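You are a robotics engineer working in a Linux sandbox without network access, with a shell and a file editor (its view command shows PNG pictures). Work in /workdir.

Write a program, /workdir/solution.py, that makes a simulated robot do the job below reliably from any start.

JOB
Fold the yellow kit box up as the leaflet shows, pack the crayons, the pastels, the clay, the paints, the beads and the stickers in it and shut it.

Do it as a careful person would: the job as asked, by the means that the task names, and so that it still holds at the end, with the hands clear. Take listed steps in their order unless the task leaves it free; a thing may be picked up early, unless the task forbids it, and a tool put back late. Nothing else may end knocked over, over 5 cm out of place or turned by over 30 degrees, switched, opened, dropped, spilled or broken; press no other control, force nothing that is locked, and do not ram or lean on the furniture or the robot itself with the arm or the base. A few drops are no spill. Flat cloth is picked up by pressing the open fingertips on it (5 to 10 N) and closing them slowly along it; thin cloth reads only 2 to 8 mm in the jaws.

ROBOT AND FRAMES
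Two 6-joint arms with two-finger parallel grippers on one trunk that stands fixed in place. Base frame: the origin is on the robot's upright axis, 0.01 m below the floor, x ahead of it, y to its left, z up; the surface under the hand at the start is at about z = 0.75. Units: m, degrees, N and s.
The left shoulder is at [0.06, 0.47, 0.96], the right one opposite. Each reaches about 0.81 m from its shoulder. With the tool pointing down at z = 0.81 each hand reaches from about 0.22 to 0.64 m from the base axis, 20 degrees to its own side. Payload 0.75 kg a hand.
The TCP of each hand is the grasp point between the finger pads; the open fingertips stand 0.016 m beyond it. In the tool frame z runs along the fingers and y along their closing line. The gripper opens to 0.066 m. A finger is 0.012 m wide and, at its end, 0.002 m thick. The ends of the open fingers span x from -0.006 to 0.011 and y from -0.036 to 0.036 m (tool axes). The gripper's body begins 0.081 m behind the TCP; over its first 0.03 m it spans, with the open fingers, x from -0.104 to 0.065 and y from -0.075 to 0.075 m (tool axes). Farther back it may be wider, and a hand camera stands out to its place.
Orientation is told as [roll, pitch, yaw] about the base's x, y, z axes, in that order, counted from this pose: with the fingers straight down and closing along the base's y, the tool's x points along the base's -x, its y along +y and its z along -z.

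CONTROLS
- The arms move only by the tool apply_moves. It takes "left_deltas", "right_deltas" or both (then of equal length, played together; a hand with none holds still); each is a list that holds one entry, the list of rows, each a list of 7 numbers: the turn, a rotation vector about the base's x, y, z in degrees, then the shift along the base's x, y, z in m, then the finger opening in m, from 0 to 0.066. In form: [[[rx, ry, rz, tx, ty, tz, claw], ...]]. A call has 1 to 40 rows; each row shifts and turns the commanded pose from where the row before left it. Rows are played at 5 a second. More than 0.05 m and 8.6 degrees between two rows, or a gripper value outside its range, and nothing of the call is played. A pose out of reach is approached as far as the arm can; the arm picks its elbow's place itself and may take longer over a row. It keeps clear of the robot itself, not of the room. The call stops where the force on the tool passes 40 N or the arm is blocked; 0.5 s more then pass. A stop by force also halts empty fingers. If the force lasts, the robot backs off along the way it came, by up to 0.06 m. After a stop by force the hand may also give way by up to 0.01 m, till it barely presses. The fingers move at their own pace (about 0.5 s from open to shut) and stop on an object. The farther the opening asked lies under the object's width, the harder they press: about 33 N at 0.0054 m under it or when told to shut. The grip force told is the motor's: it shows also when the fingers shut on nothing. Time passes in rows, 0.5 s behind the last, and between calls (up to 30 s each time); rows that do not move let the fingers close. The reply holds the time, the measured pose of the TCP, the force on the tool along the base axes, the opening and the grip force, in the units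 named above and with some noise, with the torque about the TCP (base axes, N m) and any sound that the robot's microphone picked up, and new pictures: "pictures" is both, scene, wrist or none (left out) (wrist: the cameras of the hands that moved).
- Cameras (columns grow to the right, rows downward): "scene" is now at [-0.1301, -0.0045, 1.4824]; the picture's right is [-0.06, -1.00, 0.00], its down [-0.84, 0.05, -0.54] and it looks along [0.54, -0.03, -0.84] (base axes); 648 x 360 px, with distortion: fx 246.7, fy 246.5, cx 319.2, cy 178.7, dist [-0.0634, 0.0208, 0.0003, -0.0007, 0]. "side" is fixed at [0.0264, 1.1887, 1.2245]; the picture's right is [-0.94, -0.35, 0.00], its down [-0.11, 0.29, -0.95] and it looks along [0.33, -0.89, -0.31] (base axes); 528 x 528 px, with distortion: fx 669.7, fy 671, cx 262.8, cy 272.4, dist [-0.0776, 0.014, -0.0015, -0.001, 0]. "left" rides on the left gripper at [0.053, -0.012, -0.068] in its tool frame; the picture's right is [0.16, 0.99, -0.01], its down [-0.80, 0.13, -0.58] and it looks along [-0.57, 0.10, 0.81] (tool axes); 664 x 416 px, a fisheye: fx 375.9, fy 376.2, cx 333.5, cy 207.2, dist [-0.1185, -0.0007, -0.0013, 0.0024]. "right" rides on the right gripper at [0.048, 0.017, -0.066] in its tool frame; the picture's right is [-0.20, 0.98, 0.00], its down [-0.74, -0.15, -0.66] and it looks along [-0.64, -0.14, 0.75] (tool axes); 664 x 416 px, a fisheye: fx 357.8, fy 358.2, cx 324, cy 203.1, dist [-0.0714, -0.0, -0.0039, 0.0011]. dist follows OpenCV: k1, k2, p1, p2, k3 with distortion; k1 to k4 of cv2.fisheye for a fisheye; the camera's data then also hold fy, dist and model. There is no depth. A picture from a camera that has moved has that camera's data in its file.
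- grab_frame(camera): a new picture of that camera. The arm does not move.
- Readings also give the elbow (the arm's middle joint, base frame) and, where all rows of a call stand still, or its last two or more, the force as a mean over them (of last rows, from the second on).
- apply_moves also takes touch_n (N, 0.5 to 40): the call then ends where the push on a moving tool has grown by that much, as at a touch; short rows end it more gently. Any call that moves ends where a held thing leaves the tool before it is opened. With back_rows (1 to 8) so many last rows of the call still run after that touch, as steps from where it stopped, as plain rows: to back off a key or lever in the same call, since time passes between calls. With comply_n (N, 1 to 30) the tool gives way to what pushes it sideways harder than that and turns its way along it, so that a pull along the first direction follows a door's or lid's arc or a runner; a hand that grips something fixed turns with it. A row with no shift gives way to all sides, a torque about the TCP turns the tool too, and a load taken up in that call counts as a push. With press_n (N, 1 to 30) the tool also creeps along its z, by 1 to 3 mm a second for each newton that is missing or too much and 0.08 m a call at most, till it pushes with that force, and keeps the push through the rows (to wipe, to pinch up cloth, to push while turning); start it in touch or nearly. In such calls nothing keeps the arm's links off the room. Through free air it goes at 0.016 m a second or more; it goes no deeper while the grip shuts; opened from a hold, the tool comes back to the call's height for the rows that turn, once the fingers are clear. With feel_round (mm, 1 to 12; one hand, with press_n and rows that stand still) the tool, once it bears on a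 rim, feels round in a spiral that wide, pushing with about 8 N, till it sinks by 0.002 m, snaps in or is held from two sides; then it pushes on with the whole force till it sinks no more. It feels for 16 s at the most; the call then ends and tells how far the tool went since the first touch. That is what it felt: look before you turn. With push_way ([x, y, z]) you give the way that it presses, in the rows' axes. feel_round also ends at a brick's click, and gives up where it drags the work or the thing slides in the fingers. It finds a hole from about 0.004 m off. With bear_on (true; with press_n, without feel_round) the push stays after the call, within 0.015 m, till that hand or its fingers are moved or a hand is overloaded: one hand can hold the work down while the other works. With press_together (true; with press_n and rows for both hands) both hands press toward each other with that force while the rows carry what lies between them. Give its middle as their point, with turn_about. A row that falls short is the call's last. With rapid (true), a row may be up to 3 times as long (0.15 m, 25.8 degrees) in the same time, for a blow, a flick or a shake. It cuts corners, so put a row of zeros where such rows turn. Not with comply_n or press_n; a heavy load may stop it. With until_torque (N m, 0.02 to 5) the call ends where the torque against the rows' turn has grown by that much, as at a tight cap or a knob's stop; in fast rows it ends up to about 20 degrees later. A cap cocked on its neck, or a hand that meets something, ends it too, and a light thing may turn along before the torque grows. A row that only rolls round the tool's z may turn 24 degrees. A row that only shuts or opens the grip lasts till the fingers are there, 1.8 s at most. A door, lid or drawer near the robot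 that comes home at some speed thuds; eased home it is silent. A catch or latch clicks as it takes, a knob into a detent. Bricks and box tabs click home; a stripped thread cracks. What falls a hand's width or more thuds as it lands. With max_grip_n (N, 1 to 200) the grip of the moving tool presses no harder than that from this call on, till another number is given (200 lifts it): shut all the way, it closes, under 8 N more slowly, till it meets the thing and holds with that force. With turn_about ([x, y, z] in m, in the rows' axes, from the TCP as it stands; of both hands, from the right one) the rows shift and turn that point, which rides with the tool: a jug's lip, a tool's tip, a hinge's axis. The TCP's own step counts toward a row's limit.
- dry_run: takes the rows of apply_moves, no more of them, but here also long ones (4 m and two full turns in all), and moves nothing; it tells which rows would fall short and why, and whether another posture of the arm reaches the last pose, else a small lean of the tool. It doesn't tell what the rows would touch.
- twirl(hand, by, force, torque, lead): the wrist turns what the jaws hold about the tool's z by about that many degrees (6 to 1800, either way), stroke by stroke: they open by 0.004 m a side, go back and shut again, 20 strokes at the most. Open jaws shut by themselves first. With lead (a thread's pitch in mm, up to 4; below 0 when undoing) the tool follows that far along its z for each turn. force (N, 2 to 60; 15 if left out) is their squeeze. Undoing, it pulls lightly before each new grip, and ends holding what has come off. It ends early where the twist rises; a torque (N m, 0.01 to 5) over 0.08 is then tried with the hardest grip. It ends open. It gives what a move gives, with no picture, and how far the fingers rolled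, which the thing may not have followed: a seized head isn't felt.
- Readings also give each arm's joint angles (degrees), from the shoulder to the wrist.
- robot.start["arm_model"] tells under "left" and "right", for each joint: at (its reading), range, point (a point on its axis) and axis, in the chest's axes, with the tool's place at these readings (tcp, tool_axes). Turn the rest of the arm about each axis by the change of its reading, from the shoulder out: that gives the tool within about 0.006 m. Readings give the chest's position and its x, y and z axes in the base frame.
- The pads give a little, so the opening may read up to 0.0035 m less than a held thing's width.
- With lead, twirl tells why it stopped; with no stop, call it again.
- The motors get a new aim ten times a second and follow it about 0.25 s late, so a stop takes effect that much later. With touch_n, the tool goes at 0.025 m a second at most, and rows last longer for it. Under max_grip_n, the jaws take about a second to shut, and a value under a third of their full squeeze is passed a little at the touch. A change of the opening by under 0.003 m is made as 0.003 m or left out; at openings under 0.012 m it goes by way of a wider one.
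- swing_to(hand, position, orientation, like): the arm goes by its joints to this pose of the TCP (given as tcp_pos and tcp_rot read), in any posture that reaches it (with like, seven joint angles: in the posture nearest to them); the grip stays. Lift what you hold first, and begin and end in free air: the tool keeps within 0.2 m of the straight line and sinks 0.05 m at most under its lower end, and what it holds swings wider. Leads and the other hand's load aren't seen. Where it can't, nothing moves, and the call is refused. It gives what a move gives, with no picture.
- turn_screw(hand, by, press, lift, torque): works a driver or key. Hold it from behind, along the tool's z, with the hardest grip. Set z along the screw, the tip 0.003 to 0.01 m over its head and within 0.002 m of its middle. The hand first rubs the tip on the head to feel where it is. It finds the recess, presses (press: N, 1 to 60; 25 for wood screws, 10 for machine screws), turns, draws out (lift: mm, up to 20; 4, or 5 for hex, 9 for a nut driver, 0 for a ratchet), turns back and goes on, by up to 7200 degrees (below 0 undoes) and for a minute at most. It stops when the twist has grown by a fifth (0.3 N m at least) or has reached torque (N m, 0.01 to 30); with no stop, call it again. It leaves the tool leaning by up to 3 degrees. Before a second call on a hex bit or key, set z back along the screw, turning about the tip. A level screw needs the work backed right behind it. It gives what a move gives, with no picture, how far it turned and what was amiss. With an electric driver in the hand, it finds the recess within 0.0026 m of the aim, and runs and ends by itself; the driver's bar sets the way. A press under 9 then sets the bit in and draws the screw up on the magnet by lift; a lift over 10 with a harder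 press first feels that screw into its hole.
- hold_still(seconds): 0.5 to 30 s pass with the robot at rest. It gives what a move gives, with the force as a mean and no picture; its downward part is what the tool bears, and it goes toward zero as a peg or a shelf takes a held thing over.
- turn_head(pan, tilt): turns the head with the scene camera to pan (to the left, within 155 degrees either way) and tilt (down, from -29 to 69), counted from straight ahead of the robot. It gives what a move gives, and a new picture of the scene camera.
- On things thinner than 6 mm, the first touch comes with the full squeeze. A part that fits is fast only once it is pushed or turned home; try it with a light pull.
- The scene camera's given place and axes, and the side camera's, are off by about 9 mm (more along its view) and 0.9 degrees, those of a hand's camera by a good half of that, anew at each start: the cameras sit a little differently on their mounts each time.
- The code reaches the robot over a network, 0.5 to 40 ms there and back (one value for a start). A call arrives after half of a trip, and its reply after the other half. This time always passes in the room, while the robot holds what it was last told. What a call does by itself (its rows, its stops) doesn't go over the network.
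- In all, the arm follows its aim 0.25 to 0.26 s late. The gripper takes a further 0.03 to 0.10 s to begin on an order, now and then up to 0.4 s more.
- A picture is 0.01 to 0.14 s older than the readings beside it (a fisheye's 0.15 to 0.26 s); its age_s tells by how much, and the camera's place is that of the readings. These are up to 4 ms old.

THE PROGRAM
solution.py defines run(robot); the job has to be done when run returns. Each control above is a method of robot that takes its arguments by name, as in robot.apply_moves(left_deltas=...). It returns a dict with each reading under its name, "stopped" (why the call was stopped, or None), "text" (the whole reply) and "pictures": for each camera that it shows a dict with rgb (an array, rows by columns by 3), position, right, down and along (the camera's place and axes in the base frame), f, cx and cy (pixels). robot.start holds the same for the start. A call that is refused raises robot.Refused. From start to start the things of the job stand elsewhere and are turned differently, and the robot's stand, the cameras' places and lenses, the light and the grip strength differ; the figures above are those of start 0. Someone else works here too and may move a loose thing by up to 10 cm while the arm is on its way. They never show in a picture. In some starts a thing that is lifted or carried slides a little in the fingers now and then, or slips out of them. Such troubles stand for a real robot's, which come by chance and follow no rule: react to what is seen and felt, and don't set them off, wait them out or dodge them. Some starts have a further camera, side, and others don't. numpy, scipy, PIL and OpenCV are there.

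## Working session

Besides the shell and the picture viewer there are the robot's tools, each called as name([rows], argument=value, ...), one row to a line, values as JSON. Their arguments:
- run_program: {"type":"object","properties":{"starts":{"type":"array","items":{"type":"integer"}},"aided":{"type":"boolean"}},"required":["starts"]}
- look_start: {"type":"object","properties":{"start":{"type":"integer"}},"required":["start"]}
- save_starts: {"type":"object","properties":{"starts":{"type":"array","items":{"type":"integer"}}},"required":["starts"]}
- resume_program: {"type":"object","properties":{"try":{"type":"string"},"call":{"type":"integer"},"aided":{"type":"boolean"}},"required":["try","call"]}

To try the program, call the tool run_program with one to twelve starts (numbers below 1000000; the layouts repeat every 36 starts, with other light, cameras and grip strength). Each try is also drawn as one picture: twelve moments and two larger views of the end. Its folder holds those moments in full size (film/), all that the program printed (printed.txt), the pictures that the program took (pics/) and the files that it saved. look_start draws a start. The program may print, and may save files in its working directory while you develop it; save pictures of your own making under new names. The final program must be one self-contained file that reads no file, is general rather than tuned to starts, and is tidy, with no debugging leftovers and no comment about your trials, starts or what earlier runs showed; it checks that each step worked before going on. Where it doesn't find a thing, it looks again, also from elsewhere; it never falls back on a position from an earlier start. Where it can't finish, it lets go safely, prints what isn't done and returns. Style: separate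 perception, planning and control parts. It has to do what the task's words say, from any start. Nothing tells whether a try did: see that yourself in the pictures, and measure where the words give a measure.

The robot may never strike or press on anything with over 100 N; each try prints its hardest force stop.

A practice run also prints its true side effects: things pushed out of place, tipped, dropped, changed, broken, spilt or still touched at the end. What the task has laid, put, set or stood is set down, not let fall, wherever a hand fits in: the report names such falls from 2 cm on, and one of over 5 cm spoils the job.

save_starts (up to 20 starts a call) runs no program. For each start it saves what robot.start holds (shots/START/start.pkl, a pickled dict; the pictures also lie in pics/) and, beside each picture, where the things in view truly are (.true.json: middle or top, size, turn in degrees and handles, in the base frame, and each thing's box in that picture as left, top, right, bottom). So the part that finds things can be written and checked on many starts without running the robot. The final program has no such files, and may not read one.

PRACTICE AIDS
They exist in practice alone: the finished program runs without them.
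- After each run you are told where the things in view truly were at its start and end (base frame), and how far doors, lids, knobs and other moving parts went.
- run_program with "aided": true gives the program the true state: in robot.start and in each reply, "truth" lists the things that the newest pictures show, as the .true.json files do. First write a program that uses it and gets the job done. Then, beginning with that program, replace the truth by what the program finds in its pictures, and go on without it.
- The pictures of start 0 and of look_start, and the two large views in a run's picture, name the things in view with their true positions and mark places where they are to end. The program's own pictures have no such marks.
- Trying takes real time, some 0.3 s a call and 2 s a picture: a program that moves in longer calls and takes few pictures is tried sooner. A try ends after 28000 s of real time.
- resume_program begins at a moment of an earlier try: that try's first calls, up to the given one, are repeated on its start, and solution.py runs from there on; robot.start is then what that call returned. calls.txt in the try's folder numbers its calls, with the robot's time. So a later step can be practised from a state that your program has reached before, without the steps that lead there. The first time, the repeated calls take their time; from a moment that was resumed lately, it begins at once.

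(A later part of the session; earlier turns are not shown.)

```bash
cd /workdir && cat src/40_vision.py src/45_estimate.py
```

```text
# ======================================================================================
# Perception: pictures
# ======================================================================================
Pack = namedtuple("Pack", "size hue saturation")
PACKS = {"crayons": Pack(MM * np.array([87, 51.5, 18]), 5, 0.68), "pastels": Pack(MM * np.array([75, 43, 19]), 214, 0.62),
         "clay": Pack(MM * np.array([70, 36, 21]), 128, 0.56), "paints": Pack(MM * np.array([62, 32, 18]), 27, 0.7),
         "beads": Pack(MM * np.array([48, 36, 21]), 333, 0.42), "stickers": Pack(MM * np.array([52, 40, 16]), 272, 0.42)}
COLOURS = [*PACKS, "table", "card", "grey", "dark"]


def tint(hue, saturation):
    return saturation * np.exp(1j * DEG * hue)


def muted(chroma):
    """Strong colours differ by their hue alone; their saturation changes with the gloss."""
    return chroma / np.maximum(np.abs(chroma) / 0.62, 1)


class View:
    """One picture with its lens and the state of the arms when it was taken; `cast` is the camera's colour cast."""

    def __init__(self, camera, picture, joints, widths, cast=1):
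        self.camera, self.lens, self.joints, self.widths = camera, picture, joints, widths
        self.rgb = cv2.GaussianBlur(np.float32(np.divide(picture["rgb"], cast)), (0, 0), 0.8)
        self.brightness = self.rgb.mean(2)
        self.warmth = self.rgb[..., 0] - self.rgb[..., 2]
        self.yellowness = self.warmth / (3 * self.brightness + 30)
        left, _, right = np.linalg.svd(np.stack([picture[axis] for axis in ("right", "down", "along")], 1))
        self.given_pose = pose(picture["position"], left @ right)

    def balanced(self, cast):
        return View(self.camera, self.lens, self.joints, self.widths, cast)

    @cached_property
    def chroma(self):
        """Each pixel's saturation and hue as one complex number."""
        hue, saturation, _ = cv2.split(cv2.cvtColor(self.rgb / 255, cv2.COLOR_RGB2HSV))
        return tint(hue, saturation)

    @cached_property
    def tints(self):
        """The chroma of each of COLOURS in this picture's light."""
        hue, saturation = np.angle(self.chroma, deg=True) % 360, np.abs(self.chroma)

        def typical(first, last, least, default):
            chosen = (hue > first) & (hue < last) & (saturation > least) & (self.brightness > 55)
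            return (np.median(hue[chosen]), np.median(saturation[chosen])) if chosen.mean() > 0.01 else default

        table, card = typical(140, 245, 0.13, (200, 0.3)), typical(34, 65, 0.45, (44, 0.68))
        tints = {name: tint(pack.hue, pack.saturation) for name, pack in PACKS.items()}
        tints.update(table=tint(table[0], min(table[1], 0.48)), card=tint(*card), grey=0)
        tints.update(pastels=tint(214, max(0.58, abs(tints["table"]) + 0.26)), paints=tint(card[0] - 15, card[1]))
        return tints

    @cached_property
    def labels(self):
        """For each pixel, the number of the nearest of COLOURS."""
        nearest = np.argmin([np.abs(muted(self.chroma) - muted(each)) for each in self.tints.values()], 0)
        return np.where(self.rgb.max(2) > 33, nearest, COLOURS.index("dark"))

    def mask(self, *colours):
        return np.isin(self.labels, [COLOURS.index(colour) for colour in colours]).astype(np.float32)

    @cached_property
    def white(self):
        table = self.brightness[self.mask("table") > 0]
        return self.mask("grey") * (self.brightness > 0.8 * np.median(np.r_[table, 255]))

    @cached_property
    def backdrop(self):
        """+1 where the picture shows card, -1 where it shows the table or the leaflet."""
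        paper = cv2.morphologyEx(cv2.morphologyEx(self.white, cv2.MORPH_OPEN, np.ones((3, 3))), cv2.MORPH_CLOSE, np.ones((21, 21)))
        return np.where(paper * (self.camera not in HANDS), -1, (self.yellowness > 0.12) - self.mask("table"))

    def pixels(self, local):
        """Where points given in the camera's frame show in the picture."""
        k = self.lens["dist"]
        if self.lens["model"] == "fisheye":
            radius = np.hypot(local[..., 0], local[..., 1]) + 1e-12
            angle = np.minimum(np.arctan2(radius, local[..., 2]), 1.5)
            square = angle ** 2
            scale = angle * (1 + square * (k[0] + square * (k[1] + square * (k[2] + square * k[3])))) / radius
            x, y = local[..., 0] * scale, local[..., 1] * scale
        else:
            depth = np.maximum(local[..., 2], 1e-3)
            a, b = local[..., 0] / depth, local[..., 1] / depth
            square = np.minimum(a * a + b * b, 4)
            scale = 1 + square * (k[0] + square * (k[1] + square * k[4]))
            x = a * scale + 2 * k[2] * a * b + k[3] * (square + 2 * a * a)
            y = b * scale + k[2] * (square + 2 * b * b) + 2 * k[3] * a * b
        return np.stack([self.lens["f"] * x + self.lens["cx"], self.lens["fy"] * y + self.lens["cy"]], -1)

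    def project(self, eye, points):
        return self.pixels((points - eye[:3, 3]) @ eye[:3, :3])

    def silhouette(self, eye, *bodies):
        """Mask of what convex bodies, each given by its corners, cover in the picture."""
        mask = np.zeros(self.brightness.shape, np.uint8)
        for body in bodies:
            cv2.fillConvexPoly(mask, cv2.convexHull(np.round(self.project(eye, body)).astype(np.int32)), 1)
        return mask > 0

    def hidden(self, mount):
        """Mask of the fingers in the picture of their own camera."""
        width = self.widths[self.camera]
        blade = np.concatenate([finger_section(height, width) for height in np.arange(0, 0.061, 0.01)])
        root = np.array(list(itertools.product((-0.02, 0.022), width / 2 + np.linspace(0, 0.034, 4), (-0.042, -0.07))))
        return self.silhouette(mount, blade, root, blade * [1, -1, 1], root * [1, -1, 1])

    def cover(self, eye, outlines, shrink=1):
        """Mask of what flat shapes, each given by closely spaced points, cover in the picture."""
        mask = np.zeros(self.brightness[::shrink, ::shrink].shape, np.uint8)
        pixels = np.round(16 / shrink * self.project(eye, np.concatenate(outlines))).astype(np.int32)
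        for outline in np.split(pixels, np.cumsum([len(outline) for outline in outlines])[:-1]):
            cv2.fillPoly(mask, [outline], 1, shift=4)
        return mask

    def edge_pixels(self, eye, points, tangents, outwards):
        """Pixels of points on an edge, and the edge's outward normals in the picture."""
        pixels = self.project(eye, points)
        along = self.project(eye, points + MM * tangents) - pixels
        normals = unit(along[..., ::-1] * [1, -1])
        facing = np.sum((self.project(eye, points + MM * outwards) - pixels) * normals, -1, keepdims=True)
        return pixels, normals * np.where(facing < 0, -1, 1)


def sample(image, pixels):
    grid = np.asarray(pixels, np.float32)
    if grid.ndim == 2:
        return sample(image, grid[:, None])[:, 0]
    if not grid.size:
        return np.zeros(grid.shape[:2] + image.shape[2:], image.dtype)
    return cv2.remap(image, grid, None, cv2.INTER_LINEAR, borderValue=0)


def typical_colour(views, points):
    """The proportions of red, green and blue that some pictures mostly show at some points."""
    colours = np.concatenate([sample(view.rgb, view.project(view.given_pose, points)) for view in views])
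    lit = np.r_[colours[colours.min(1) > 25], np.ones((1, 3))]
    return np.median(lit / lit.mean(1, keepdims=True), 0)


class Profiles:
    """Short lines across an expected edge, sampled every half pixel."""

    def __init__(self, pixels, normals, reach):
        steps = np.arange(-reach - 3, reach + 3.1, 0.5)
        self.offsets = steps[6:-6]
        self.grid = pixels[:, None] + normals[:, None] * steps[None, :, None]

    def flanks(self, image):
        values = sample(image, self.grid)
        return values[:, :-12], values[:, 12:]

    def slope(self, image):
        values = sample(image, self.grid)
        return values[:, 8:-4] - values[:, 4:-8]

    def peak(self, strength, allowed):
        """Which lines have an allowed peak, and its offset in pixels."""
        rows = np.arange(len(strength))
        best = np.clip(np.argmax(strength * allowed, 1), 1, strength.shape[1] - 2)
        before, top, after = (strength[rows, best + shift] for shift in (-1, 0, 1))
        found = allowed[rows, best] & (top >= before) & (top >= after) & (top > 0)
        return found, self.offsets[best] + 0.25 * (before - after) / np.minimum(before - 2 * top + after, -1e-6)


def finger_edges(width):
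    """The fingers' outline as the hand's own camera sees it: points, tangents, outward directions."""
    sections = np.array([finger_section(height, width) for height in np.arange(0.002, 0.04, 0.0015)])
    end = np.linspace([-0.001, width / 2, 0.016], [0.005, width / 2, 0.016], 12)
    points, tangents, outwards = [end], [np.tile(X, (12, 1))], [np.tile(Z, (12, 1))]
    for corner in (0, 2):
        points.append(sections[:, corner])
        tangents.append(unit(np.gradient(sections[:, corner], axis=0)))
        outwards.append(unit(sections[:, corner] - sections.mean(1)))
    return [np.concatenate(part + [half * [1, -1, 1] for half in part]) for part in (points, tangents, outwards)]


def fit_mount(view, mount):
    """Corrects a hand camera's pose in the tool frame by the outline of the open fingers."""
    edges = finger_edges(view.widths[view.camera])
    value = view.rgb.max(2)
    _, normals = view.edge_pixels(mount, *edges)
    shifts = MM * np.mgrid[-12:13, -12:13, -24:25:3].reshape(3, -1).T
    pixels = view.pixels(transform(inverse(mount), edges[0][::3]) - shifts[:, None])
    soft = cv2.GaussianBlur(np.log(value + 20), (0, 0), 2)
    contrast = sample(soft, pixels + 4 * normals[::3]) - sample(soft, pixels - 4 * normals[::3])
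    twist = np.r_[0, 0, 0, shifts[np.argmax(contrast.sum(1))]]
    prior = np.diag(np.repeat([0.3 * DEG, 10 * MM], 3) ** -2.0)
    for reach in (10, 6, 4, 3, 3):
        pixels, normals = view.edge_pixels(mount @ small_pose(twist), *edges)
        profiles = Profiles(pixels, normals, reach)
        inside, outside = profiles.flanks(value)
        found, offsets = profiles.peak(profiles.slope(value), (inside < 0.6 * outside) & (inside < 90))
        slopes = np.stack([np.sum((view.project(mount @ small_pose(twist + step), edges[0]) - pixels) * normals, 1)
                           for step in 1e-6 * np.eye(6)], 1) / 1e-6
        weighted = slopes.T * found / np.hypot(1, 4 * offsets / reach)
        twist += np.linalg.solve(weighted @ slopes + prior, weighted @ (offsets * found) - prior @ twist)
    return mount @ small_pose(twist)


# ======================================================================================
# Perception: where the arms, the cameras and the box truly are
# ======================================================================================
TABLE_GUESS = 0.745
CELL = 0.004
PLAN = np.mgrid[0:1:CELL, -0.8:0.8:CELL].transpose(1, 2, 0)


class World:
    """Joint estimate, with covariance, of the arms' errors, the cameras' errors and the box's state."""

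    SPREADS = {
        **{f"{hand} joints": DEG * np.array([1, 1, 1, 2.5, 2.5, 2.5]) for hand in HANDS},
        **{f"{hand} base": np.repeat([0.4 * DEG, 3 * MM], 3) for hand in HANDS},
        **{f"{hand} camera": np.repeat([0.2 * DEG, 0.2 * MM], 3) for hand in HANDS},
        "scene camera": np.array([0.7 * DEG] * 3 + [6 * MM, 6 * MM, 14 * MM]),
        "box": np.array([0.02 * DEG, 0.02 * DEG, 3 * DEG, 20 * MM, 20 * MM, 12 * MM]),
        "hinges": np.full(len(HINGES), 0.01 * DEG),
    }
    VIEW_SPREAD = np.repeat([0.12 * DEG, 0.5 * MM], 3)

    def __init__(self, kinematics):
        self.kinematics, self.mounts, self.things, self.slots = kinematics, {}, {}, {}
        self.casts = {}
        self.locked = []  # creases that cannot move any more
        self.failed_plans = []  # those tried in vain for the present step
        self.table_outline = np.array([[0, -1, 0], [1, -1, 0], [1, 1, 0], [0, 1, 0]])
        size = 0
        for name, spread in self.SPREADS.items():
            self.slots[name] = np.arange(size, size + len(spread))
            size += len(spread)
        self.state = np.zeros(size)
        self.covariance = np.diag(np.concatenate(list(self.SPREADS.values())) ** 2)

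    def part(self, name):
        return self.state[self.slots[name]]

    @property
    def box(self):
        roll, pitch, yaw, *position = self.part("box")
        return pose(position, rotation(Z * yaw) @ rotation([roll, pitch, 0]))

    @property
    def angles(self):
        return dict(zip(HINGES, self.part("hinges")))

    @property
    def table(self):
        return self.part("box")[5]

    def expect(self, angles):
        for name, angle in angles.items():
            self.state[self.slots["hinges"][HINGES.index(name)]] = angle

    def solids(self, angles):
        """The box's panels, with some of its angles changed, and the other things on the table."""
        box, frames = self.box, panel_frames({**self.angles, **angles})
        return {**{name: Solid(box @ frames[name] @ flat.pose, flat.size) for name, flat in FLAT_SOLIDS.items()},
                **self.things, "base plate": BASE_PLATE}

    def base(self, hand):
        shoulder = pose(self.kinematics[hand].shoulder)
        return shoulder @ small_pose(self.part(hand + " base")) @ inverse(shoulder)

    def tip(self, hand, q):
        """True pose of the fingertips at the given joint readings."""
        return self.base(hand) @ self.kinematics[hand].forward(q + self.part(hand + " joints")) @ TIP

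    def joints_for(self, hand, tip, near=None):
        """The joint readings at which the fingertips truly have this pose."""
        return self.kinematics[hand].solve(inverse(self.base(hand)) @ tip @ inverse(TIP), near) - self.part(hand + " joints")

    def eye(self, view):
        if view.camera not in HANDS:
            return view.given_pose @ small_pose(self.part("scene camera"))
        return (self.tip(view.camera, view.joints[view.camera]) @ small_pose(self.part(view.camera + " camera"))
                @ inverse(TIP) @ self.mounts[view.camera])

    def panel_poses(self):
        return self.box @ np.array(list(panel_frames(self.angles).values()))

    def edge_points(self):
        frames = self.panel_poses()[EDGE_OWNERS]
        return np.einsum("nij,nj->ni", frames[:, :3, :3], EDGE_POINTS) + frames[:, :3, 3]

    def move_box(self, motion):
        box = motion @ self.box
        self.state[self.slots["box"][2:5]] = np.arctan2(box[1, 0], box[0, 0]), box[0, 3], box[1, 3]

    def twists(self, measure, slots):
        """How the poses that `measure` returns move with each state variable, as 4x4 rates."""
        back = np.linalg.inv(measure())
        rates = []
        for slot in slots:
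            self.state[slot] += 1e-6
            rates.append((measure() @ back - np.eye(4)) / 1e-6)
            self.state[slot] -= 1e-6
        return np.array(rates)

    def camera_slots(self, view):
        kinds = ("joints", "base", "camera") if view.camera in HANDS else ("camera",)
        return np.concatenate([self.slots[f"{view.camera} {kind}"] for kind in kinds])

    def refine(self, views, match, reaches, guesses=None):
        """Fits the state to the box's edges in the views."""
        size = len(self.state)
        start, slack = self.state.copy(), np.zeros((len(views), 6))
        prior = np.diag(np.r_[np.zeros(size), np.tile(self.VIEW_SPREAD, len(views)) ** -2.0])
        prior[:size, :size] = np.linalg.inv(self.covariance)
        box_slots = np.r_[self.slots["box"], self.slots["hinges"]]
        for round_number, reach in enumerate(reaches):
            information = prior.copy()
            pull = prior @ np.r_[start - self.state, -slack.ravel()]
            poses, box_rates = self.panel_poses(), self.twists(self.panel_poses, box_slots)
            for number, view in enumerate(views):
                eye = self.eye(view) @ small_pose(slack[number])
                guessed = guesses is not None and round_number < len(reaches) // 2
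                points, owners, seen, normals = match(view, self.box @ guesses[number] if guessed else eye, poses, reach)
                pixels = view.project(eye, points)
                errors = np.sum((seen - pixels) * normals, 1)
                gradient = np.stack([np.sum((view.project(eye, points + 1e-5 * axis) - pixels) * normals, 1)
                                     for axis in (X, Y, Z)], 1) / 1e-5
                full = np.c_[points, np.ones(len(points))]
                slopes = np.zeros((len(points), len(pull)))
                slopes[:, box_slots] = np.einsum("ni,knij,nj->nk", gradient, box_rates[:, owners, :3], full)
                slots = self.camera_slots(view)
                eye_rates = self.twists(lambda: self.eye(view), slots)
                slopes[:, slots] = -np.einsum("ni,kij,nj->nk", gradient, eye_rates[:, :3], full)
                slopes[:, size + 6 * number:size + 6 * number + 6] = -np.c_[
                    cross(points - eye[:3, 3], gradient) @ eye[:3, :3], gradient @ eye[:3, :3]]
                scale = 50 if guessed else reach / 3
                weighted = slopes.T / (1 + (errors / scale) ** 2)
                information += weighted @ slopes
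                pull += weighted @ errors
            step = np.linalg.solve(information, pull)
            self.state += step[:size]
            slack += step[size:].reshape(-1, 6)
        self.covariance = np.linalg.inv(information)[:size, :size]


def match_outline(view, eye, poses, reach):
    """Finds the cut edges where the card shows against the table."""
    frames = poses[EDGE_OWNERS]
    points = np.einsum("nij,nj->ni", frames[:, :3, :3], EDGE_POINTS) + frames[:, :3, 3]
    outwards = np.einsum("nij,nj->ni", frames[:, :3, :3], EDGE_OUTWARDS)
    faces, sight = frames[:, :3, 2], eye[:3, 3] - points
    towards = np.sign(np.sum(faces * sight, 1)) * np.where(np.sum(outwards * sight, 1) > 0, -0.2, 0.5)
    points = points + faces * CARD * towards[:, None]
    pixels, normals = view.edge_pixels(eye, points, cross(faces, outwards), outwards)
    profiles = Profiles(pixels, normals, reach)
    card, table = profiles.flanks(view.yellowness)
    inside, outside = profiles.flanks(view.brightness)
    allowed = ((card > 0.14) & (table < 0.06) & (inside > 45) & (outside > 40)
               & (outside > 0.45 * inside) & (inside > 0.55 * outside))
    found, offsets = profiles.peak(-profiles.slope(view.warmth), allowed)
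    found &= BLANK_RIM
    return points[found], EDGE_OWNERS[found], (pixels + normals * offsets[:, None])[found], normals[found]


def card_evidence(view, blur):
    """+1 where the picture shows card, -1 where it shows something else that is lit, else 0."""
    evidence = np.where(view.brightness > 45, np.where(view.yellowness > 0.14, 1, -1), 0)
    return cv2.GaussianBlur(evidence.astype(np.float32), (0, 0), blur)


def outline_probes():
    """Points just inside and just outside the flat blank, and the evidence expected at them."""
    points, outwards = EDGE_POINTS[BLANK_RIM][::4], EDGE_OUTWARDS[BLANK_RIM][::4]
    return np.r_[points - 0.01 * outwards, points + 0.01 * outwards], np.repeat([1.0, -1.0], len(points))


def plan_pixels(view, eye, height):
    """Where the cells of a level plan of the table show in a picture."""
    return view.project(eye, np.dstack([PLAN, np.full(PLAN.shape[:2], height)]))


def search_plan(plan, probes, expected, yaws):
    """Where a pattern of probes best finds what it expects: (score, x, y, yaw)."""
    best = (-np.inf,)
    for yaw in DEG * np.array(yaws):
        kernel = np.zeros((201, 201), np.float32)
        cells = np.round((probes @ rotation(Z * yaw).T)[:, :2] / CELL).astype(int) + 100
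        np.add.at(kernel, tuple(cells.T), expected / len(expected))
        scores = cv2.filter2D(plan, -1, kernel, borderType=cv2.BORDER_CONSTANT)
        best = max(best, (scores.max(), *PLAN[np.unravel_index(np.argmax(scores), scores.shape)], yaw))
    return best


def search_blank(view, eye):
    """Rough place of the flat blank on the table: (score, x, y, yaw)."""
    plan = sample(card_evidence(view, 1), plan_pixels(view, eye, TABLE_GUESS))
    return search_plan(plan, *outline_probes(), range(0, 360, 2))


def align_to_blank(view, eye):
    """A camera's pose in the frame of the flat blank, from a guess that may be degrees off."""
    probes, expected = outline_probes()
    turns = DEG * np.mgrid[-12:13, -12:13, -8:9:2].reshape(3, -1).T
    pixels = view.pixels(transform(inverse(eye), probes) @ Rotation.from_rotvec(turns).as_matrix())
    eye = eye @ pose(axes=rotation(turns[np.argmax(sample(card_evidence(view, 3), pixels) @ expected)]))
    flat = np.tile(np.eye(4), (len(PANELS), 1, 1))
    damping = np.diag(np.repeat([1 * DEG, 5 * MM], 3) ** -2.0)
    for reach in (16, 16, 12, 12, 8, 8, 5, 3):
        points, _, seen, normals = match_outline(view, eye, flat, reach)
        pixels = view.project(eye, points)
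        errors = np.sum((seen - pixels) * normals, 1)
        slopes = np.stack([np.sum((view.project(eye @ small_pose(step), points) - pixels) * normals, 1)
                           for step in 1e-6 * np.eye(6)], 1) / 1e-6
        weighted = slopes.T / (1 + (2 * errors / reach) ** 2)
        eye = eye @ small_pose(np.linalg.solve(weighted @ slopes + damping, weighted @ errors))
    return eye
```

```bash
cd /workdir && cat src/46_locate.py src/47_things.py src/50_plan.py; cat ed.py
```

```text
# ======================================================================================
# Perception: the box while it is being folded
# ======================================================================================
SHRINK = 2
OVERBEND = 7 * DEG  # how much farther than expected a crease may stay folded


def box_mask(view, eye, points, shrink=1):
    """What the panels, given by their edge points, cover in a picture."""
    return view.cover(eye, np.split(points, np.flatnonzero(np.diff(EDGE_OWNERS)) + 1), shrink)


def open_table(view, eye, world, shrink, height=0):
    """Mask of the table, taken higher by `height`, without what the fingers hide from their own camera."""
    rim = np.concatenate(np.linspace(world.table_outline, np.roll(world.table_outline, -1, 0), 20, axis=1))
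    hidden = view.hidden(world.mounts[view.camera])[::shrink, ::shrink] if view.camera in HANDS else False
    return view.cover(eye, [rim, rim + height * Z], shrink) > hidden


def rival_states(world, changes):
    """The box's edge points as they are expected and in states that might be mistaken for that."""
    expected, hinges, rivals = world.state, world.slots["hinges"], []
    units, change = np.eye(len(expected)), np.array([changes.get(name, 0) for name in HINGES])
    for step in (0, *units[world.slots["box"][2:5]] * [[2 * DEG], [5 * MM], [5 * MM]], -change @ units[hinges],
                 *8 * DEG * units[hinges[np.abs(change) > 12 * DEG]].repeat(2, 0)):
        world.state = expected + step
        rivals.append(world.edge_points())
    world.state = expected
    return rivals


def telling_pixels(view, eye, world, rivals):
    """For each rival state, in how many pixels it would differ from the first in a picture from `eye`."""
    masks = np.array([box_mask(view, eye, points, 4) for points in rivals])
    return np.sum((masks[1:] != masks[0]) & open_table(view, eye, world, 4), (1, 2))


def match_silhouette(view, eye, poses, reach):
    """Finds the edges and creases at which the folded box shows against the table."""
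    frames = poses[EDGE_OWNERS]
    points = np.einsum("nij,nj->ni", frames[:, :3, :3], EDGE_POINTS) + frames[:, :3, 3]
    outwards, faces = np.einsum("nij,nj->ni", frames[:, :3, :3], EDGE_OUTWARDS), frames[:, :3, 2]
    covered = box_mask(view, eye, points)
    pixels, normals = view.edge_pixels(eye, points, cross(faces, outwards), outwards)
    facing = np.sign(np.sum((view.project(eye, points + MM * faces) - pixels) * normals, 1))
    points = points + CARD / 2 * facing[:, None] * faces
    pixels = view.project(eye, points)
    profiles = Profiles(pixels, normals, reach)
    card, table = profiles.flanks(view.backdrop)
    found, offsets = profiles.peak(profiles.slope(view.rgb[..., 2]), (card > 0.5) & (table < -0.5))
    found &= sample(covered, pixels[:, None] + normals[:, None] * [[2], [4], [reach + 3]]).max(1) == 0
    return points[found], EDGE_OWNERS[found], (pixels + normals * offsets[:, None])[found], normals[found]


def locate_box(world, changes, scene, *close):
    """Updates the box's place and its creases. They may have gone any part of the way that `changes` tells."""
    views = [scene, *close]
    eyes = [world.eye(view) for view in views]
    backdrops = [view.backdrop[::SHRINK, ::SHRINK] * open_table(view, eye, world, SHRINK) for view, eye in zip(views, eyes)]
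    backdrops[0] *= 1 + 2 * len(close)
    expected, hinges = world.state, world.slots["hinges"]
    change, leeway = np.zeros(len(expected)), np.full(len(expected), np.inf)
    change[hinges], leeway[hinges] = [changes.get(name, 0) for name in HINGES], 25 * DEG
    least = expected - np.maximum(change, 0) - leeway
    most = expected - np.minimum(change, 0) + np.where(change > 30 * DEG, OVERBEND, leeway)

    def overlap(state):
        if np.any((state < least) | (state > most)):
            return -np.inf
        world.state = state
        points, surprise = world.edge_points(), np.linalg.norm((state - expected)[hinges]) / DEG
        return sum(np.vdot(backdrop, box_mask(view, eye, points, SHRINK))
                   for view, eye, backdrop in zip(views, eyes, backdrops)) - 1.5 * surprise

    def climb(state, sizes):
        for size in MM * np.array(sizes):
            for _ in range(12):
                start, state = state, max([state, *(state + size * strides), *(state - size * strides)], key=overlap)
                if state is start:
                    break
        return state

    place, units = world.slots["box"][2:5], np.eye(len(expected))
    strides = np.r_[units[place] * [[5], [1], [1]], [8 * change]]
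    best = max(expected + np.outer(np.arange(-1, 0.25, 0.1), change), key=overlap)
    best = max((climb(guess, (32, 16, 8, 4)) for guess in np.unique([best, expected, expected - change], axis=0)), key=overlap)
    for slot in np.flatnonzero(np.abs(change) > 5 * DEG):
        best = max(best + np.outer(np.arange(-24, 19, 6) * DEG, units[slot]), key=overlap)
    best = climb(best, (4, 2))
    world.state = best
    spreads = np.full(len(best), 1e-6)
    spreads[place] = 3 * DEG, 10 * MM, 10 * MM
    spreads[hinges] += [2 * DEG * (abs(angle) > 3 * DEG and name not in world.locked) for name, angle in world.angles.items()]
    world.covariance = np.diag((spreads + 0.1 * np.abs(change)) ** 2)
    world.refine(close or views, match_silhouette, (8, 6, 4, 3, 3))
    world.state = np.clip(world.state, least, most)


# ======================================================================================
# Perception: the packs and the leaflet
# ======================================================================================
LOOKALIKES = {"paints": ["card"], "crayons": ["paints"], "beads": ["crayons"]}
ABOVE_PACKS = 0.025
LEAFLET_SIZE, LEAFLET_LEAN = np.array([0.004, 0.42, 0.3]), 30 * DEG


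def rectangle(length, width, yaw):
    """A turned rectangle as a mask of plan cells."""
    x, y, _ = np.moveaxis(CELL * np.mgrid[-20:21, -20:21, :1].transpose(1, 2, 3, 0)[:, :, 0] @ rotation(Z * yaw), -1, 0)
    return ((np.abs(x) < length / 2) & (np.abs(y) < width / 2)).astype(np.float32)


def average(plan, mask):
    return cv2.filter2D(plan, -1, mask / mask.sum(), borderType=cv2.BORDER_CONSTANT)


def find_pack(view, eye, name, ground, allowed, on_card=False, lenience=0.7):
    """A pack that lies at the height `ground` within the allowed pixels, as a solid, or None.

    Colours that look like its own count as much as `lenience` tells.
    """
    size = PACKS[name].size
    pixels = plan_pixels(view, eye, ground + size[2] / 2)
    lookalikes = [colour for colour in LOOKALIKES.get(name, ()) if colour != "card" or not on_card]
    own = sample((view.mask(name) + lenience * view.mask(*lookalikes)) * allowed, pixels)
    bare = sample(view.mask("table"), pixels) + on_card
    best = (-np.inf,)
    for yaw in np.arange(0, 180, 15) * DEG:
        ring = rectangle(*size[:2] + 0.04, yaw) - rectangle(*size[:2] + 0.016, yaw)
        scores = (average(own, rectangle(*size[:2], yaw)) - average(own, ring)) * np.minimum(average(bare, ring) / 0.55, 1)
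        best = max(best, (scores.max(), *PLAN[np.unravel_index(np.argmax(scores), scores.shape)], yaw))
    if best[0] < 0.4:
        return None
    return fit_pack(view, eye, name, ground, allowed, *best[1:], lookalikes)


def fit_pack(view, eye, name, ground, allowed, x, y, yaw, lookalikes=()):
    """Fits a pack's place and size to how far its patch of colour reaches in each direction."""
    def solid(values):
        size = PACKS[name].size * (*values[3:], 1)
        return Solid(level_pose(*values[:2], ground + size[2] / 2, values[2]), size)

    start = np.array([x, y, yaw, 1, 1])
    core = view.silhouette(eye, corners(solid([x, y, yaw, 0.8, 0.8])))
    if not core.any() or view.mask("table")[core].mean() > 0.6:
        return None
    colour = view.chroma[core]
    rivals = np.min([np.abs(view.chroma - view.tints[other]) for other in ("table", "card", "grey") if other not in lookalikes], 0)
    patch = np.abs(view.chroma - np.median(colour.real) - 1j * np.median(colour.imag)) < np.minimum(rivals, 0.35)
    patch &= allowed & view.silhouette(eye, corners(solid(start)._replace(size=PACKS[name].size + (0.03, 0.03, 0))))
    patch &= view.brightness > 0.2 * np.median(view.brightness[core])
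    _, parts = cv2.connectedComponents(cv2.morphologyEx(patch.astype(np.uint8), cv2.MORPH_OPEN, np.ones((3, 3))))
    patch = np.isin(parts, parts[core & (parts > 0)])
    if not patch.any():
        return None
    directions = polar(np.arange(0, 360, 5) * DEG)
    reach = (np.argwhere(patch)[:, ::-1] @ directions).max(0) + 0.5

    def misfit(values):
        return np.r_[(view.project(eye, corners(solid(values))) @ directions).max(0) - reach, 30 * (values[3:] - 1), 30 * (values[3] - values[4])]

    fits = [least_squares(misfit, start + (0, 0, turn, 0, 0), loss="soft_l1", x_scale=(MM, MM, DEG, 0.02, 0.02))
            for turn in (0, np.pi / 2)]
    best = min(fits, key=lambda fit: fit.cost).x
    return solid(best) if 0.75 < best[3:].min() and best[3:].max() < 1.2 else None


def box_silhouette(view, world):
    return box_mask(view, world.eye(view), world.edge_points()) > 0


def find_packs(view, world, names):
    """Those of the named packs that the picture shows on the table."""
    eye, found = world.eye(view), {}
    allowed = open_table(view, eye, world, 1, ABOVE_PACKS) & ~box_silhouette(view, world)
    for lenience, name in itertools.product((0, 0.7), names):
        pack = name not in found and find_pack(view, eye, name, world.table, allowed, lenience=lenience)
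        if pack:
            found[name] = pack
            allowed &= ~view.silhouette(eye, corners(pack))
    return found


def find_pack_near(view, world, name, near=None):
    """A pack in a close picture, on the box or on the table, and if given not far from where it was.

    What lies just there on the table is taken for it even if glare has bleached it.
    """
    eye, box, value = world.eye(view), box_silhouette(view, world), view.rgb.max(2)
    allowed = open_table(view, eye, world, 1, ABOVE_PACKS) | box
    if near:
        allowed &= view.silhouette(eye, corners(near._replace(size=near.size + (0.24, 0.24, 0))))
    beside = allowed & ~box & ~view.silhouette(eye, *(corners(world.things[each]) for each in PACKS if each in world.things and each != name))
    shaded_card = box.any() and (view.mask("paints") > 0) & (value < 0.7 * np.median(value[box]))
    return (find_pack(view, eye, name, world.table, beside)
            or find_pack(view, eye, name, world.table + CARD, allowed & box & ~shaded_card, on_card=True)
            or near and fit_pack(view, eye, name, world.table, beside, *near.pose[:2, 3], np.arctan2(*near.pose[1::-1, 0])))


def plainness(view, world, name, pack):
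    """The share of a pack that shows in its colour; glare or a poor fit lessens it."""
    return view.mask(name)[view.silhouette(world.eye(view), corners(pack))].mean() if pack else 0


def find_table(view, eye, table):
    """The outline of as much of the table's top as the picture shows."""
    plan = sample(view.mask("table"), plan_pixels(view, eye, table)) > 0.5
    _, parts, stats, _ = cv2.connectedComponentsWithStats(cv2.morphologyEx(plan.astype(np.uint8), cv2.MORPH_OPEN, np.ones((7, 7))))
    if not parts.any():
        raise Failure("the table is not to be seen")
    large = (parts > 0) & (stats[parts, cv2.CC_STAT_AREA] > 0.25 * stats[1:, cv2.CC_STAT_AREA].max())
    hull = cv2.convexHull(PLAN[large].astype(np.float32))[:, 0]
    return np.c_[hull, np.full(len(hull), table)]


def find_leaflet(view, eye, table):
    """The leaflet as a leaning slab, from where its white lower edge stands on the table, or None."""
    plan = sample(view.white - view.mask("table"), plan_pixels(view, eye, table))
    half = LEAFLET_SIZE[1] / 2
    along = np.linspace(0.01 - half, half - 0.01, 40)
    white = [(x, y, 0) for x in (0.005, 0.012) for y in along]
    bare = [(-x, y, 0) for x, y, _ in white] + [(x, side * (half + y), 0) for x in (0.005, 0.012)
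                                                 for side in (1, -1) for y in np.arange(0.01, 0.07, 0.01)]
    score, x, y, yaw = search_plan(plan, np.array(white + bare), np.repeat([1, -1], [len(white), len(bare)]), range(-60, 61))
    if score < 0.5:
        return None
    return Solid(level_pose(x, y, table, yaw) @ pose(axes=rotation(Y * LEAFLET_LEAN)) @ pose(LEAFLET_SIZE * Z / 2), LEAFLET_SIZE)


# ======================================================================================
# Planning: reach and clearance
#
# A stroke is a dict of phases, each a list of waypoints. It begins and ends in free air.
# ======================================================================================
FAST, MEDIUM, SLOW = 0.035, 0.012, 0.005  # metres a row
Waypoint = namedtuple("Waypoint", "tip width pace load angles heading", defaults=(MEDIUM, NO_LOAD, None, None))
Plan = namedtuple("Plan", "cost hand stroke spheres make")
PARKED = {"left": DEG * np.array([-15, 5, 80, 0, 85, 0]), "right": DEG * np.array([15, 5, 80, 0, 85, 0])}
PARKING = {hand: (q, OPEN) for hand, q in PARKED.items()}
LEAST_CLEARANCE, GOOD_CLEARANCE = 1 * MM, 18 * MM
UNMOVED = np.eye(4)


def shortfall(value, good, worst):
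    """0 where a value is good, rising to 1 where it is at its worst."""
    return np.maximum((good - value) / (good - worst), 0) ** 2


def cheapest(plans):
    return min(plans, key=lambda plan: plan.cost, default=None)


def posture_cost(q):
    margins = np.minimum(q - JOINT_RANGE[0], JOINT_RANGE[1] - q) / DEG
    elbow, wrist = q[..., 2] / DEG, q[..., 4] / DEG
    cost = shortfall(margins, 25, 4).sum(-1) + 2 * shortfall(elbow, 60, 24) + shortfall(elbow, 112, 140) + shortfall(wrist, 25, 5)
    return np.where((margins.min(-1) < 4) | (elbow < 24) | (wrist < 5), np.inf, cost)


def sphere_gap(first, second):
    return np.min(cdist(first[:, :3], second[:, :3]) - first[:, 3:] - second[:, 3])


def solid_gaps(spheres, frames, halves):
    """Gaps [moment, solid, sphere]; the solids are given by their inverse poses and half sizes."""
    local = spheres[:, None, :, :3] @ frames[..., :3, :3].swapaxes(-1, -2) + frames[..., None, :3, 3]
    return np.linalg.norm(np.maximum(np.abs(local) - halves[:, None], 0), axis=-1) - spheres[:, None, :, 3]


class Room:
    """Tells how far the arms are from everything else."""

    def __init__(self, world):
        self.world, self.known_frames = world, {}
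        solids = world.solids({})
        self.names, self.halves = list(solids), np.array([solid.size / 2 for solid in solids.values()])

    def frames(self, angles):
        key = tuple((name, round(angle, 2)) for name, angle in angles.items())
        if key not in self.known_frames:
            self.known_frames[key] = np.linalg.inv([solid.pose for solid in self.world.solids(angles).values()])
        return self.known_frames[key]

    def spheres(self, hand, tips, joints, widths):
        """For each moment, spheres around the fingers, the hand and the forearm: x, y, z, radius."""
        tcps, spheres = tips @ inverse(TIP), hand_spheres(widths, self.world.mounts[hand])
        spheres[..., :3] = spheres[..., :3] @ tcps[:, :3, :3].swapaxes(1, 2) + tcps[:, None, :3, 3]
        forearm = np.full((len(tips), 6, 4), 0.038)
        forearm[..., :3] = np.linspace(tcps[:, :3, 3] - WRIST_TO_TCP * tcps[:, :3, 2],
                                       self.world.kinematics[hand].elbows(joints), 7, axis=1)[:, 1:]
        return np.concatenate([spheres, forearm], 1)

    def clearances(self, spheres, touched=(), angles=({},), motion=UNMOVED):
        """For each moment, the least distance to the table and the things on it; the fingers may touch those named."""
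        frames = np.array([self.frames(each or {}) for each in angles])
        frames[:, :len(PANELS)] = frames[:, :len(PANELS)] @ inverse(motion)
        gaps = solid_gaps(spheres, frames, self.halves)
        gaps[:, [name in touched for name in self.names], :FINGER_SPHERES] = np.inf
        heights = spheres[..., 2] - spheres[..., 3] - self.world.table
        return np.minimum(gaps.min((1, 2)), heights[:, FINGER_SPHERES if touched else 0:].min(1))

    def lifted(self, hand, q, height, slant=0.3):
        """Joints at which the hand has risen and drawn back a little toward its shoulder."""
        tip = self.world.tip(hand, q)
        back = unit((self.world.kinematics[hand].shoulder - tip[:3, 3]) * [1, 1, 0])
        higher = self.world.joints_for(hand, pose(height * (Z + slant * back)) @ tip, q)
        return q if posture_cost(higher) == np.inf else higher

    def route(self, starts, goals):
        """Stations (joints and opening for both hands) of a clear way through free air."""
        ways = {}
        for hand in HANDS:
            (first, opening), (last, width) = starts[hand], goals.get(hand, starts[hand])
            ways[hand] = [[first, first, last, last], [first, last, last, last], [first, first, first, last]]
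            for height in (0.04, 0.1):
                up, over = self.lifted(hand, first, height), self.lifted(hand, last, height)
                ways[hand] += [[first, up, over, last]]
            ways[hand] += [[first, up, PARKED[hand], last], [first, PARKED[hand], over, last]]
            ways[hand] = [self.trace(hand, list(zip(way, (opening, opening, width, width))))
                          for way in ways[hand][:None if hand in goals else 1]]
        options = []
        for left, right in itertools.product(*ways.values()):
            gaps = np.array([sphere_gap(a, b) for a, b in zip(left.spheres, right.spheres)])
            options.append((left.cost + right.cost + 30 * max(min(gaps[0], gaps[-1], 0.03) - gaps.min(), 0), left, right))
        _, left, right = min(options, key=lambda option: option[0])
        return [dict(zip(HANDS, stations)) for stations in zip(left.stroke[1:], right.stroke[1:])]

    def trace(self, hand, stations):
        states = np.array([np.r_[q, width] for q, width in stations])
        length = np.abs(np.diff(states, axis=0)).max(1).sum()
        states = np.concatenate(np.linspace(states[:-1], states[1:], 12, axis=1))
        spheres = self.spheres(hand, np.array([self.world.tip(hand, q) for q in states[:, :6]]), states[:, :6], states[:, 6])
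        gaps = self.clearances(spheres)
        return Plan(0.05 * length + 50 * max(min(gaps[0], gaps[-1], 0.025) - gaps.min(), 0), hand, stations, spheres, None)


def key_waypoints(stroke):
    """The waypoints of a stroke without those that hardly differ from the one before."""
    kept = []
    for phase in stroke.values():
        for point in phase:
            least = 0.004 if point is phase[-1] else 0.02
            if not kept or np.linalg.norm((point.tip - kept[-1].tip) * [0.06, 0.06, 0.06, 1]) > least:
                kept.append(point)
    return kept


def likeness(first, second):
    """The share of their choices that two plans have in common."""
    if (first.hand, first.make.func) != (second.hand, second.make.func):
        return 0
    return np.mean([value == second.make.keywords[key] for key, value in first.make.keywords.items()])


class Options:
    """The ways in which one hand might do a stroke: one for each combination of the choices."""

    def __init__(self, world, hand, make, choices, touched=(), margin=0.0):
        self.world, self.hand, self.touched, self.margin, self.room = world, hand, touched, margin, Room(world)
        makers = [partial(make, world, hand, **dict(zip(choices, values))) for values in itertools.product(*choices.values())]
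        drafts = [Plan((maker.keywords.get("lean", 0) / 55) ** 2, hand, maker(), None, maker) for maker in makers]
        self.drafts = [draft._replace(cost=draft.cost + sum(likeness(draft, plan) ** 4 for plan in world.failed_plans))
                       for draft in drafts if draft.stroke]
        self.waypoints = [key_waypoints(draft.stroke) for draft in self.drafts]
        self.tips = np.array([point.tip for points in self.waypoints for point in points]).reshape(-1, 4, 4)
        self.firsts = np.cumsum([0] + [len(points) for points in self.waypoints])[:-1]

    def reach(self, motion):
        """The joints at all waypoints and the cost of each way's postures, were the box moved by `motion`."""
        joints = self.world.joints_for(self.hand, motion @ self.tips)
        jumps = np.abs(joints - np.roll(joints, 1, 0)).max(1) > 100 * DEG
        jumps[self.firsts] = False
        costs = np.maximum.reduceat(np.where(jumps, np.inf, posture_cost(joints)), self.firsts)
        return joints, costs + [draft.cost for draft in self.drafts]

    def plans(self, motion=UNMOVED):
        """The ways that are within reach and clear of everything else, the best first."""
        joints, costs = self.reach(motion)
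        found = []
        for draft, points, first, cost in zip(self.drafts, self.waypoints, self.firsts, costs):
            if cost == np.inf or not all(within(self.world.table_outline, (motion @ point.tip)[:3, 3], 0.045)
                                         for point in draft.stroke.get("land", ())):
                continue
            part = slice(first, first + len(points))
            spheres = self.room.spheres(self.hand, motion @ self.tips[part], joints[part], [point.width for point in points])
            clearance = self.room.clearances(spheres, self.touched, [point.angles for point in points], motion).min() - self.margin
            if clearance > LEAST_CLEARANCE:
                cost += 3 * shortfall(clearance, GOOD_CLEARANCE, 0) + 0.02 * np.abs(joints[first] - PARKED[self.hand]).sum()
                found.append(draft._replace(cost=cost, spheres=spheres.reshape(-1, 4)))
        return sorted(found, key=lambda plan: plan.cost)


def strain(world, worker, holder):
    """How nearly the working hand turns or tips the box under the holding one."""
    hold = holder.stroke.get("hold", holder.stroke["approach"])[0]
    if not hold.load[2] < -1:
        return 0
    levers, forces = np.array([(point.tip[:3, 3] - hold.tip[:3, 3], point.load[:3]) for phase in worker.stroke.values()
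                               for point in phase]).transpose(1, 0, 2)
    forces[:, 2] = np.maximum(forces[:, 2], 0)
    torques = cross(levers, forces)
    bearing = transform(inverse(world.box), hold.tip[:3, 3] + cross(Z, torques) / (forces[:, 2:] + hold.load[2]))
    return (np.abs(torques[:, 2]).max() / 0.52) ** 4 + shortfall(np.abs(bearing[:, 0]).max(), 0.05, 0.11)


Team = namedtuple("Team", "cost step worker holder")
NO_TEAM = Team(np.inf, None, None, None)


def best_team(world, pairings, motion=UNMOVED):
    """The best plans for a working and a holding hand that keep clear of each other.

    Each pairing is a step with the Options of both hands.
    """
    best = NO_TEAM
    for step, working, holding in pairings:
        workers = working.plans(motion)
        holders = holding.plans(motion) if workers else []
        for worker in workers:
            for holder in holders:
                if worker.cost + holder.cost >= best.cost - 0.3:
                    break
                if sphere_gap(worker.spheres[::7], holder.spheres) > 8 * MM:
                    gap = sphere_gap(worker.spheres, holder.spheres)
                    cost = worker.cost + holder.cost + 3 * shortfall(gap, 35 * MM, 8 * MM)
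                    if gap > 8 * MM and cost < best.cost:
                        best = cheapest([best, Team(cost + strain(world, worker, holder), step, worker, holder)])
    return best


import glob
def sub(f,a,b):
    f=glob.glob(f'/workdir/src/{f}*')[0]; s=open(f).read(); assert s.count(a)>=1,(f,a); open(f,'w').write(s.replace(a,b,1))
def between(f,a,b,new):
    f=glob.glob(f'/workdir/src/{f}*')[0]; s=open(f).read(); i=s.index(a); j=s.index(b,i+1) if b else len(s); open(f,'w').write(s[:i]+new+s[j:])
```

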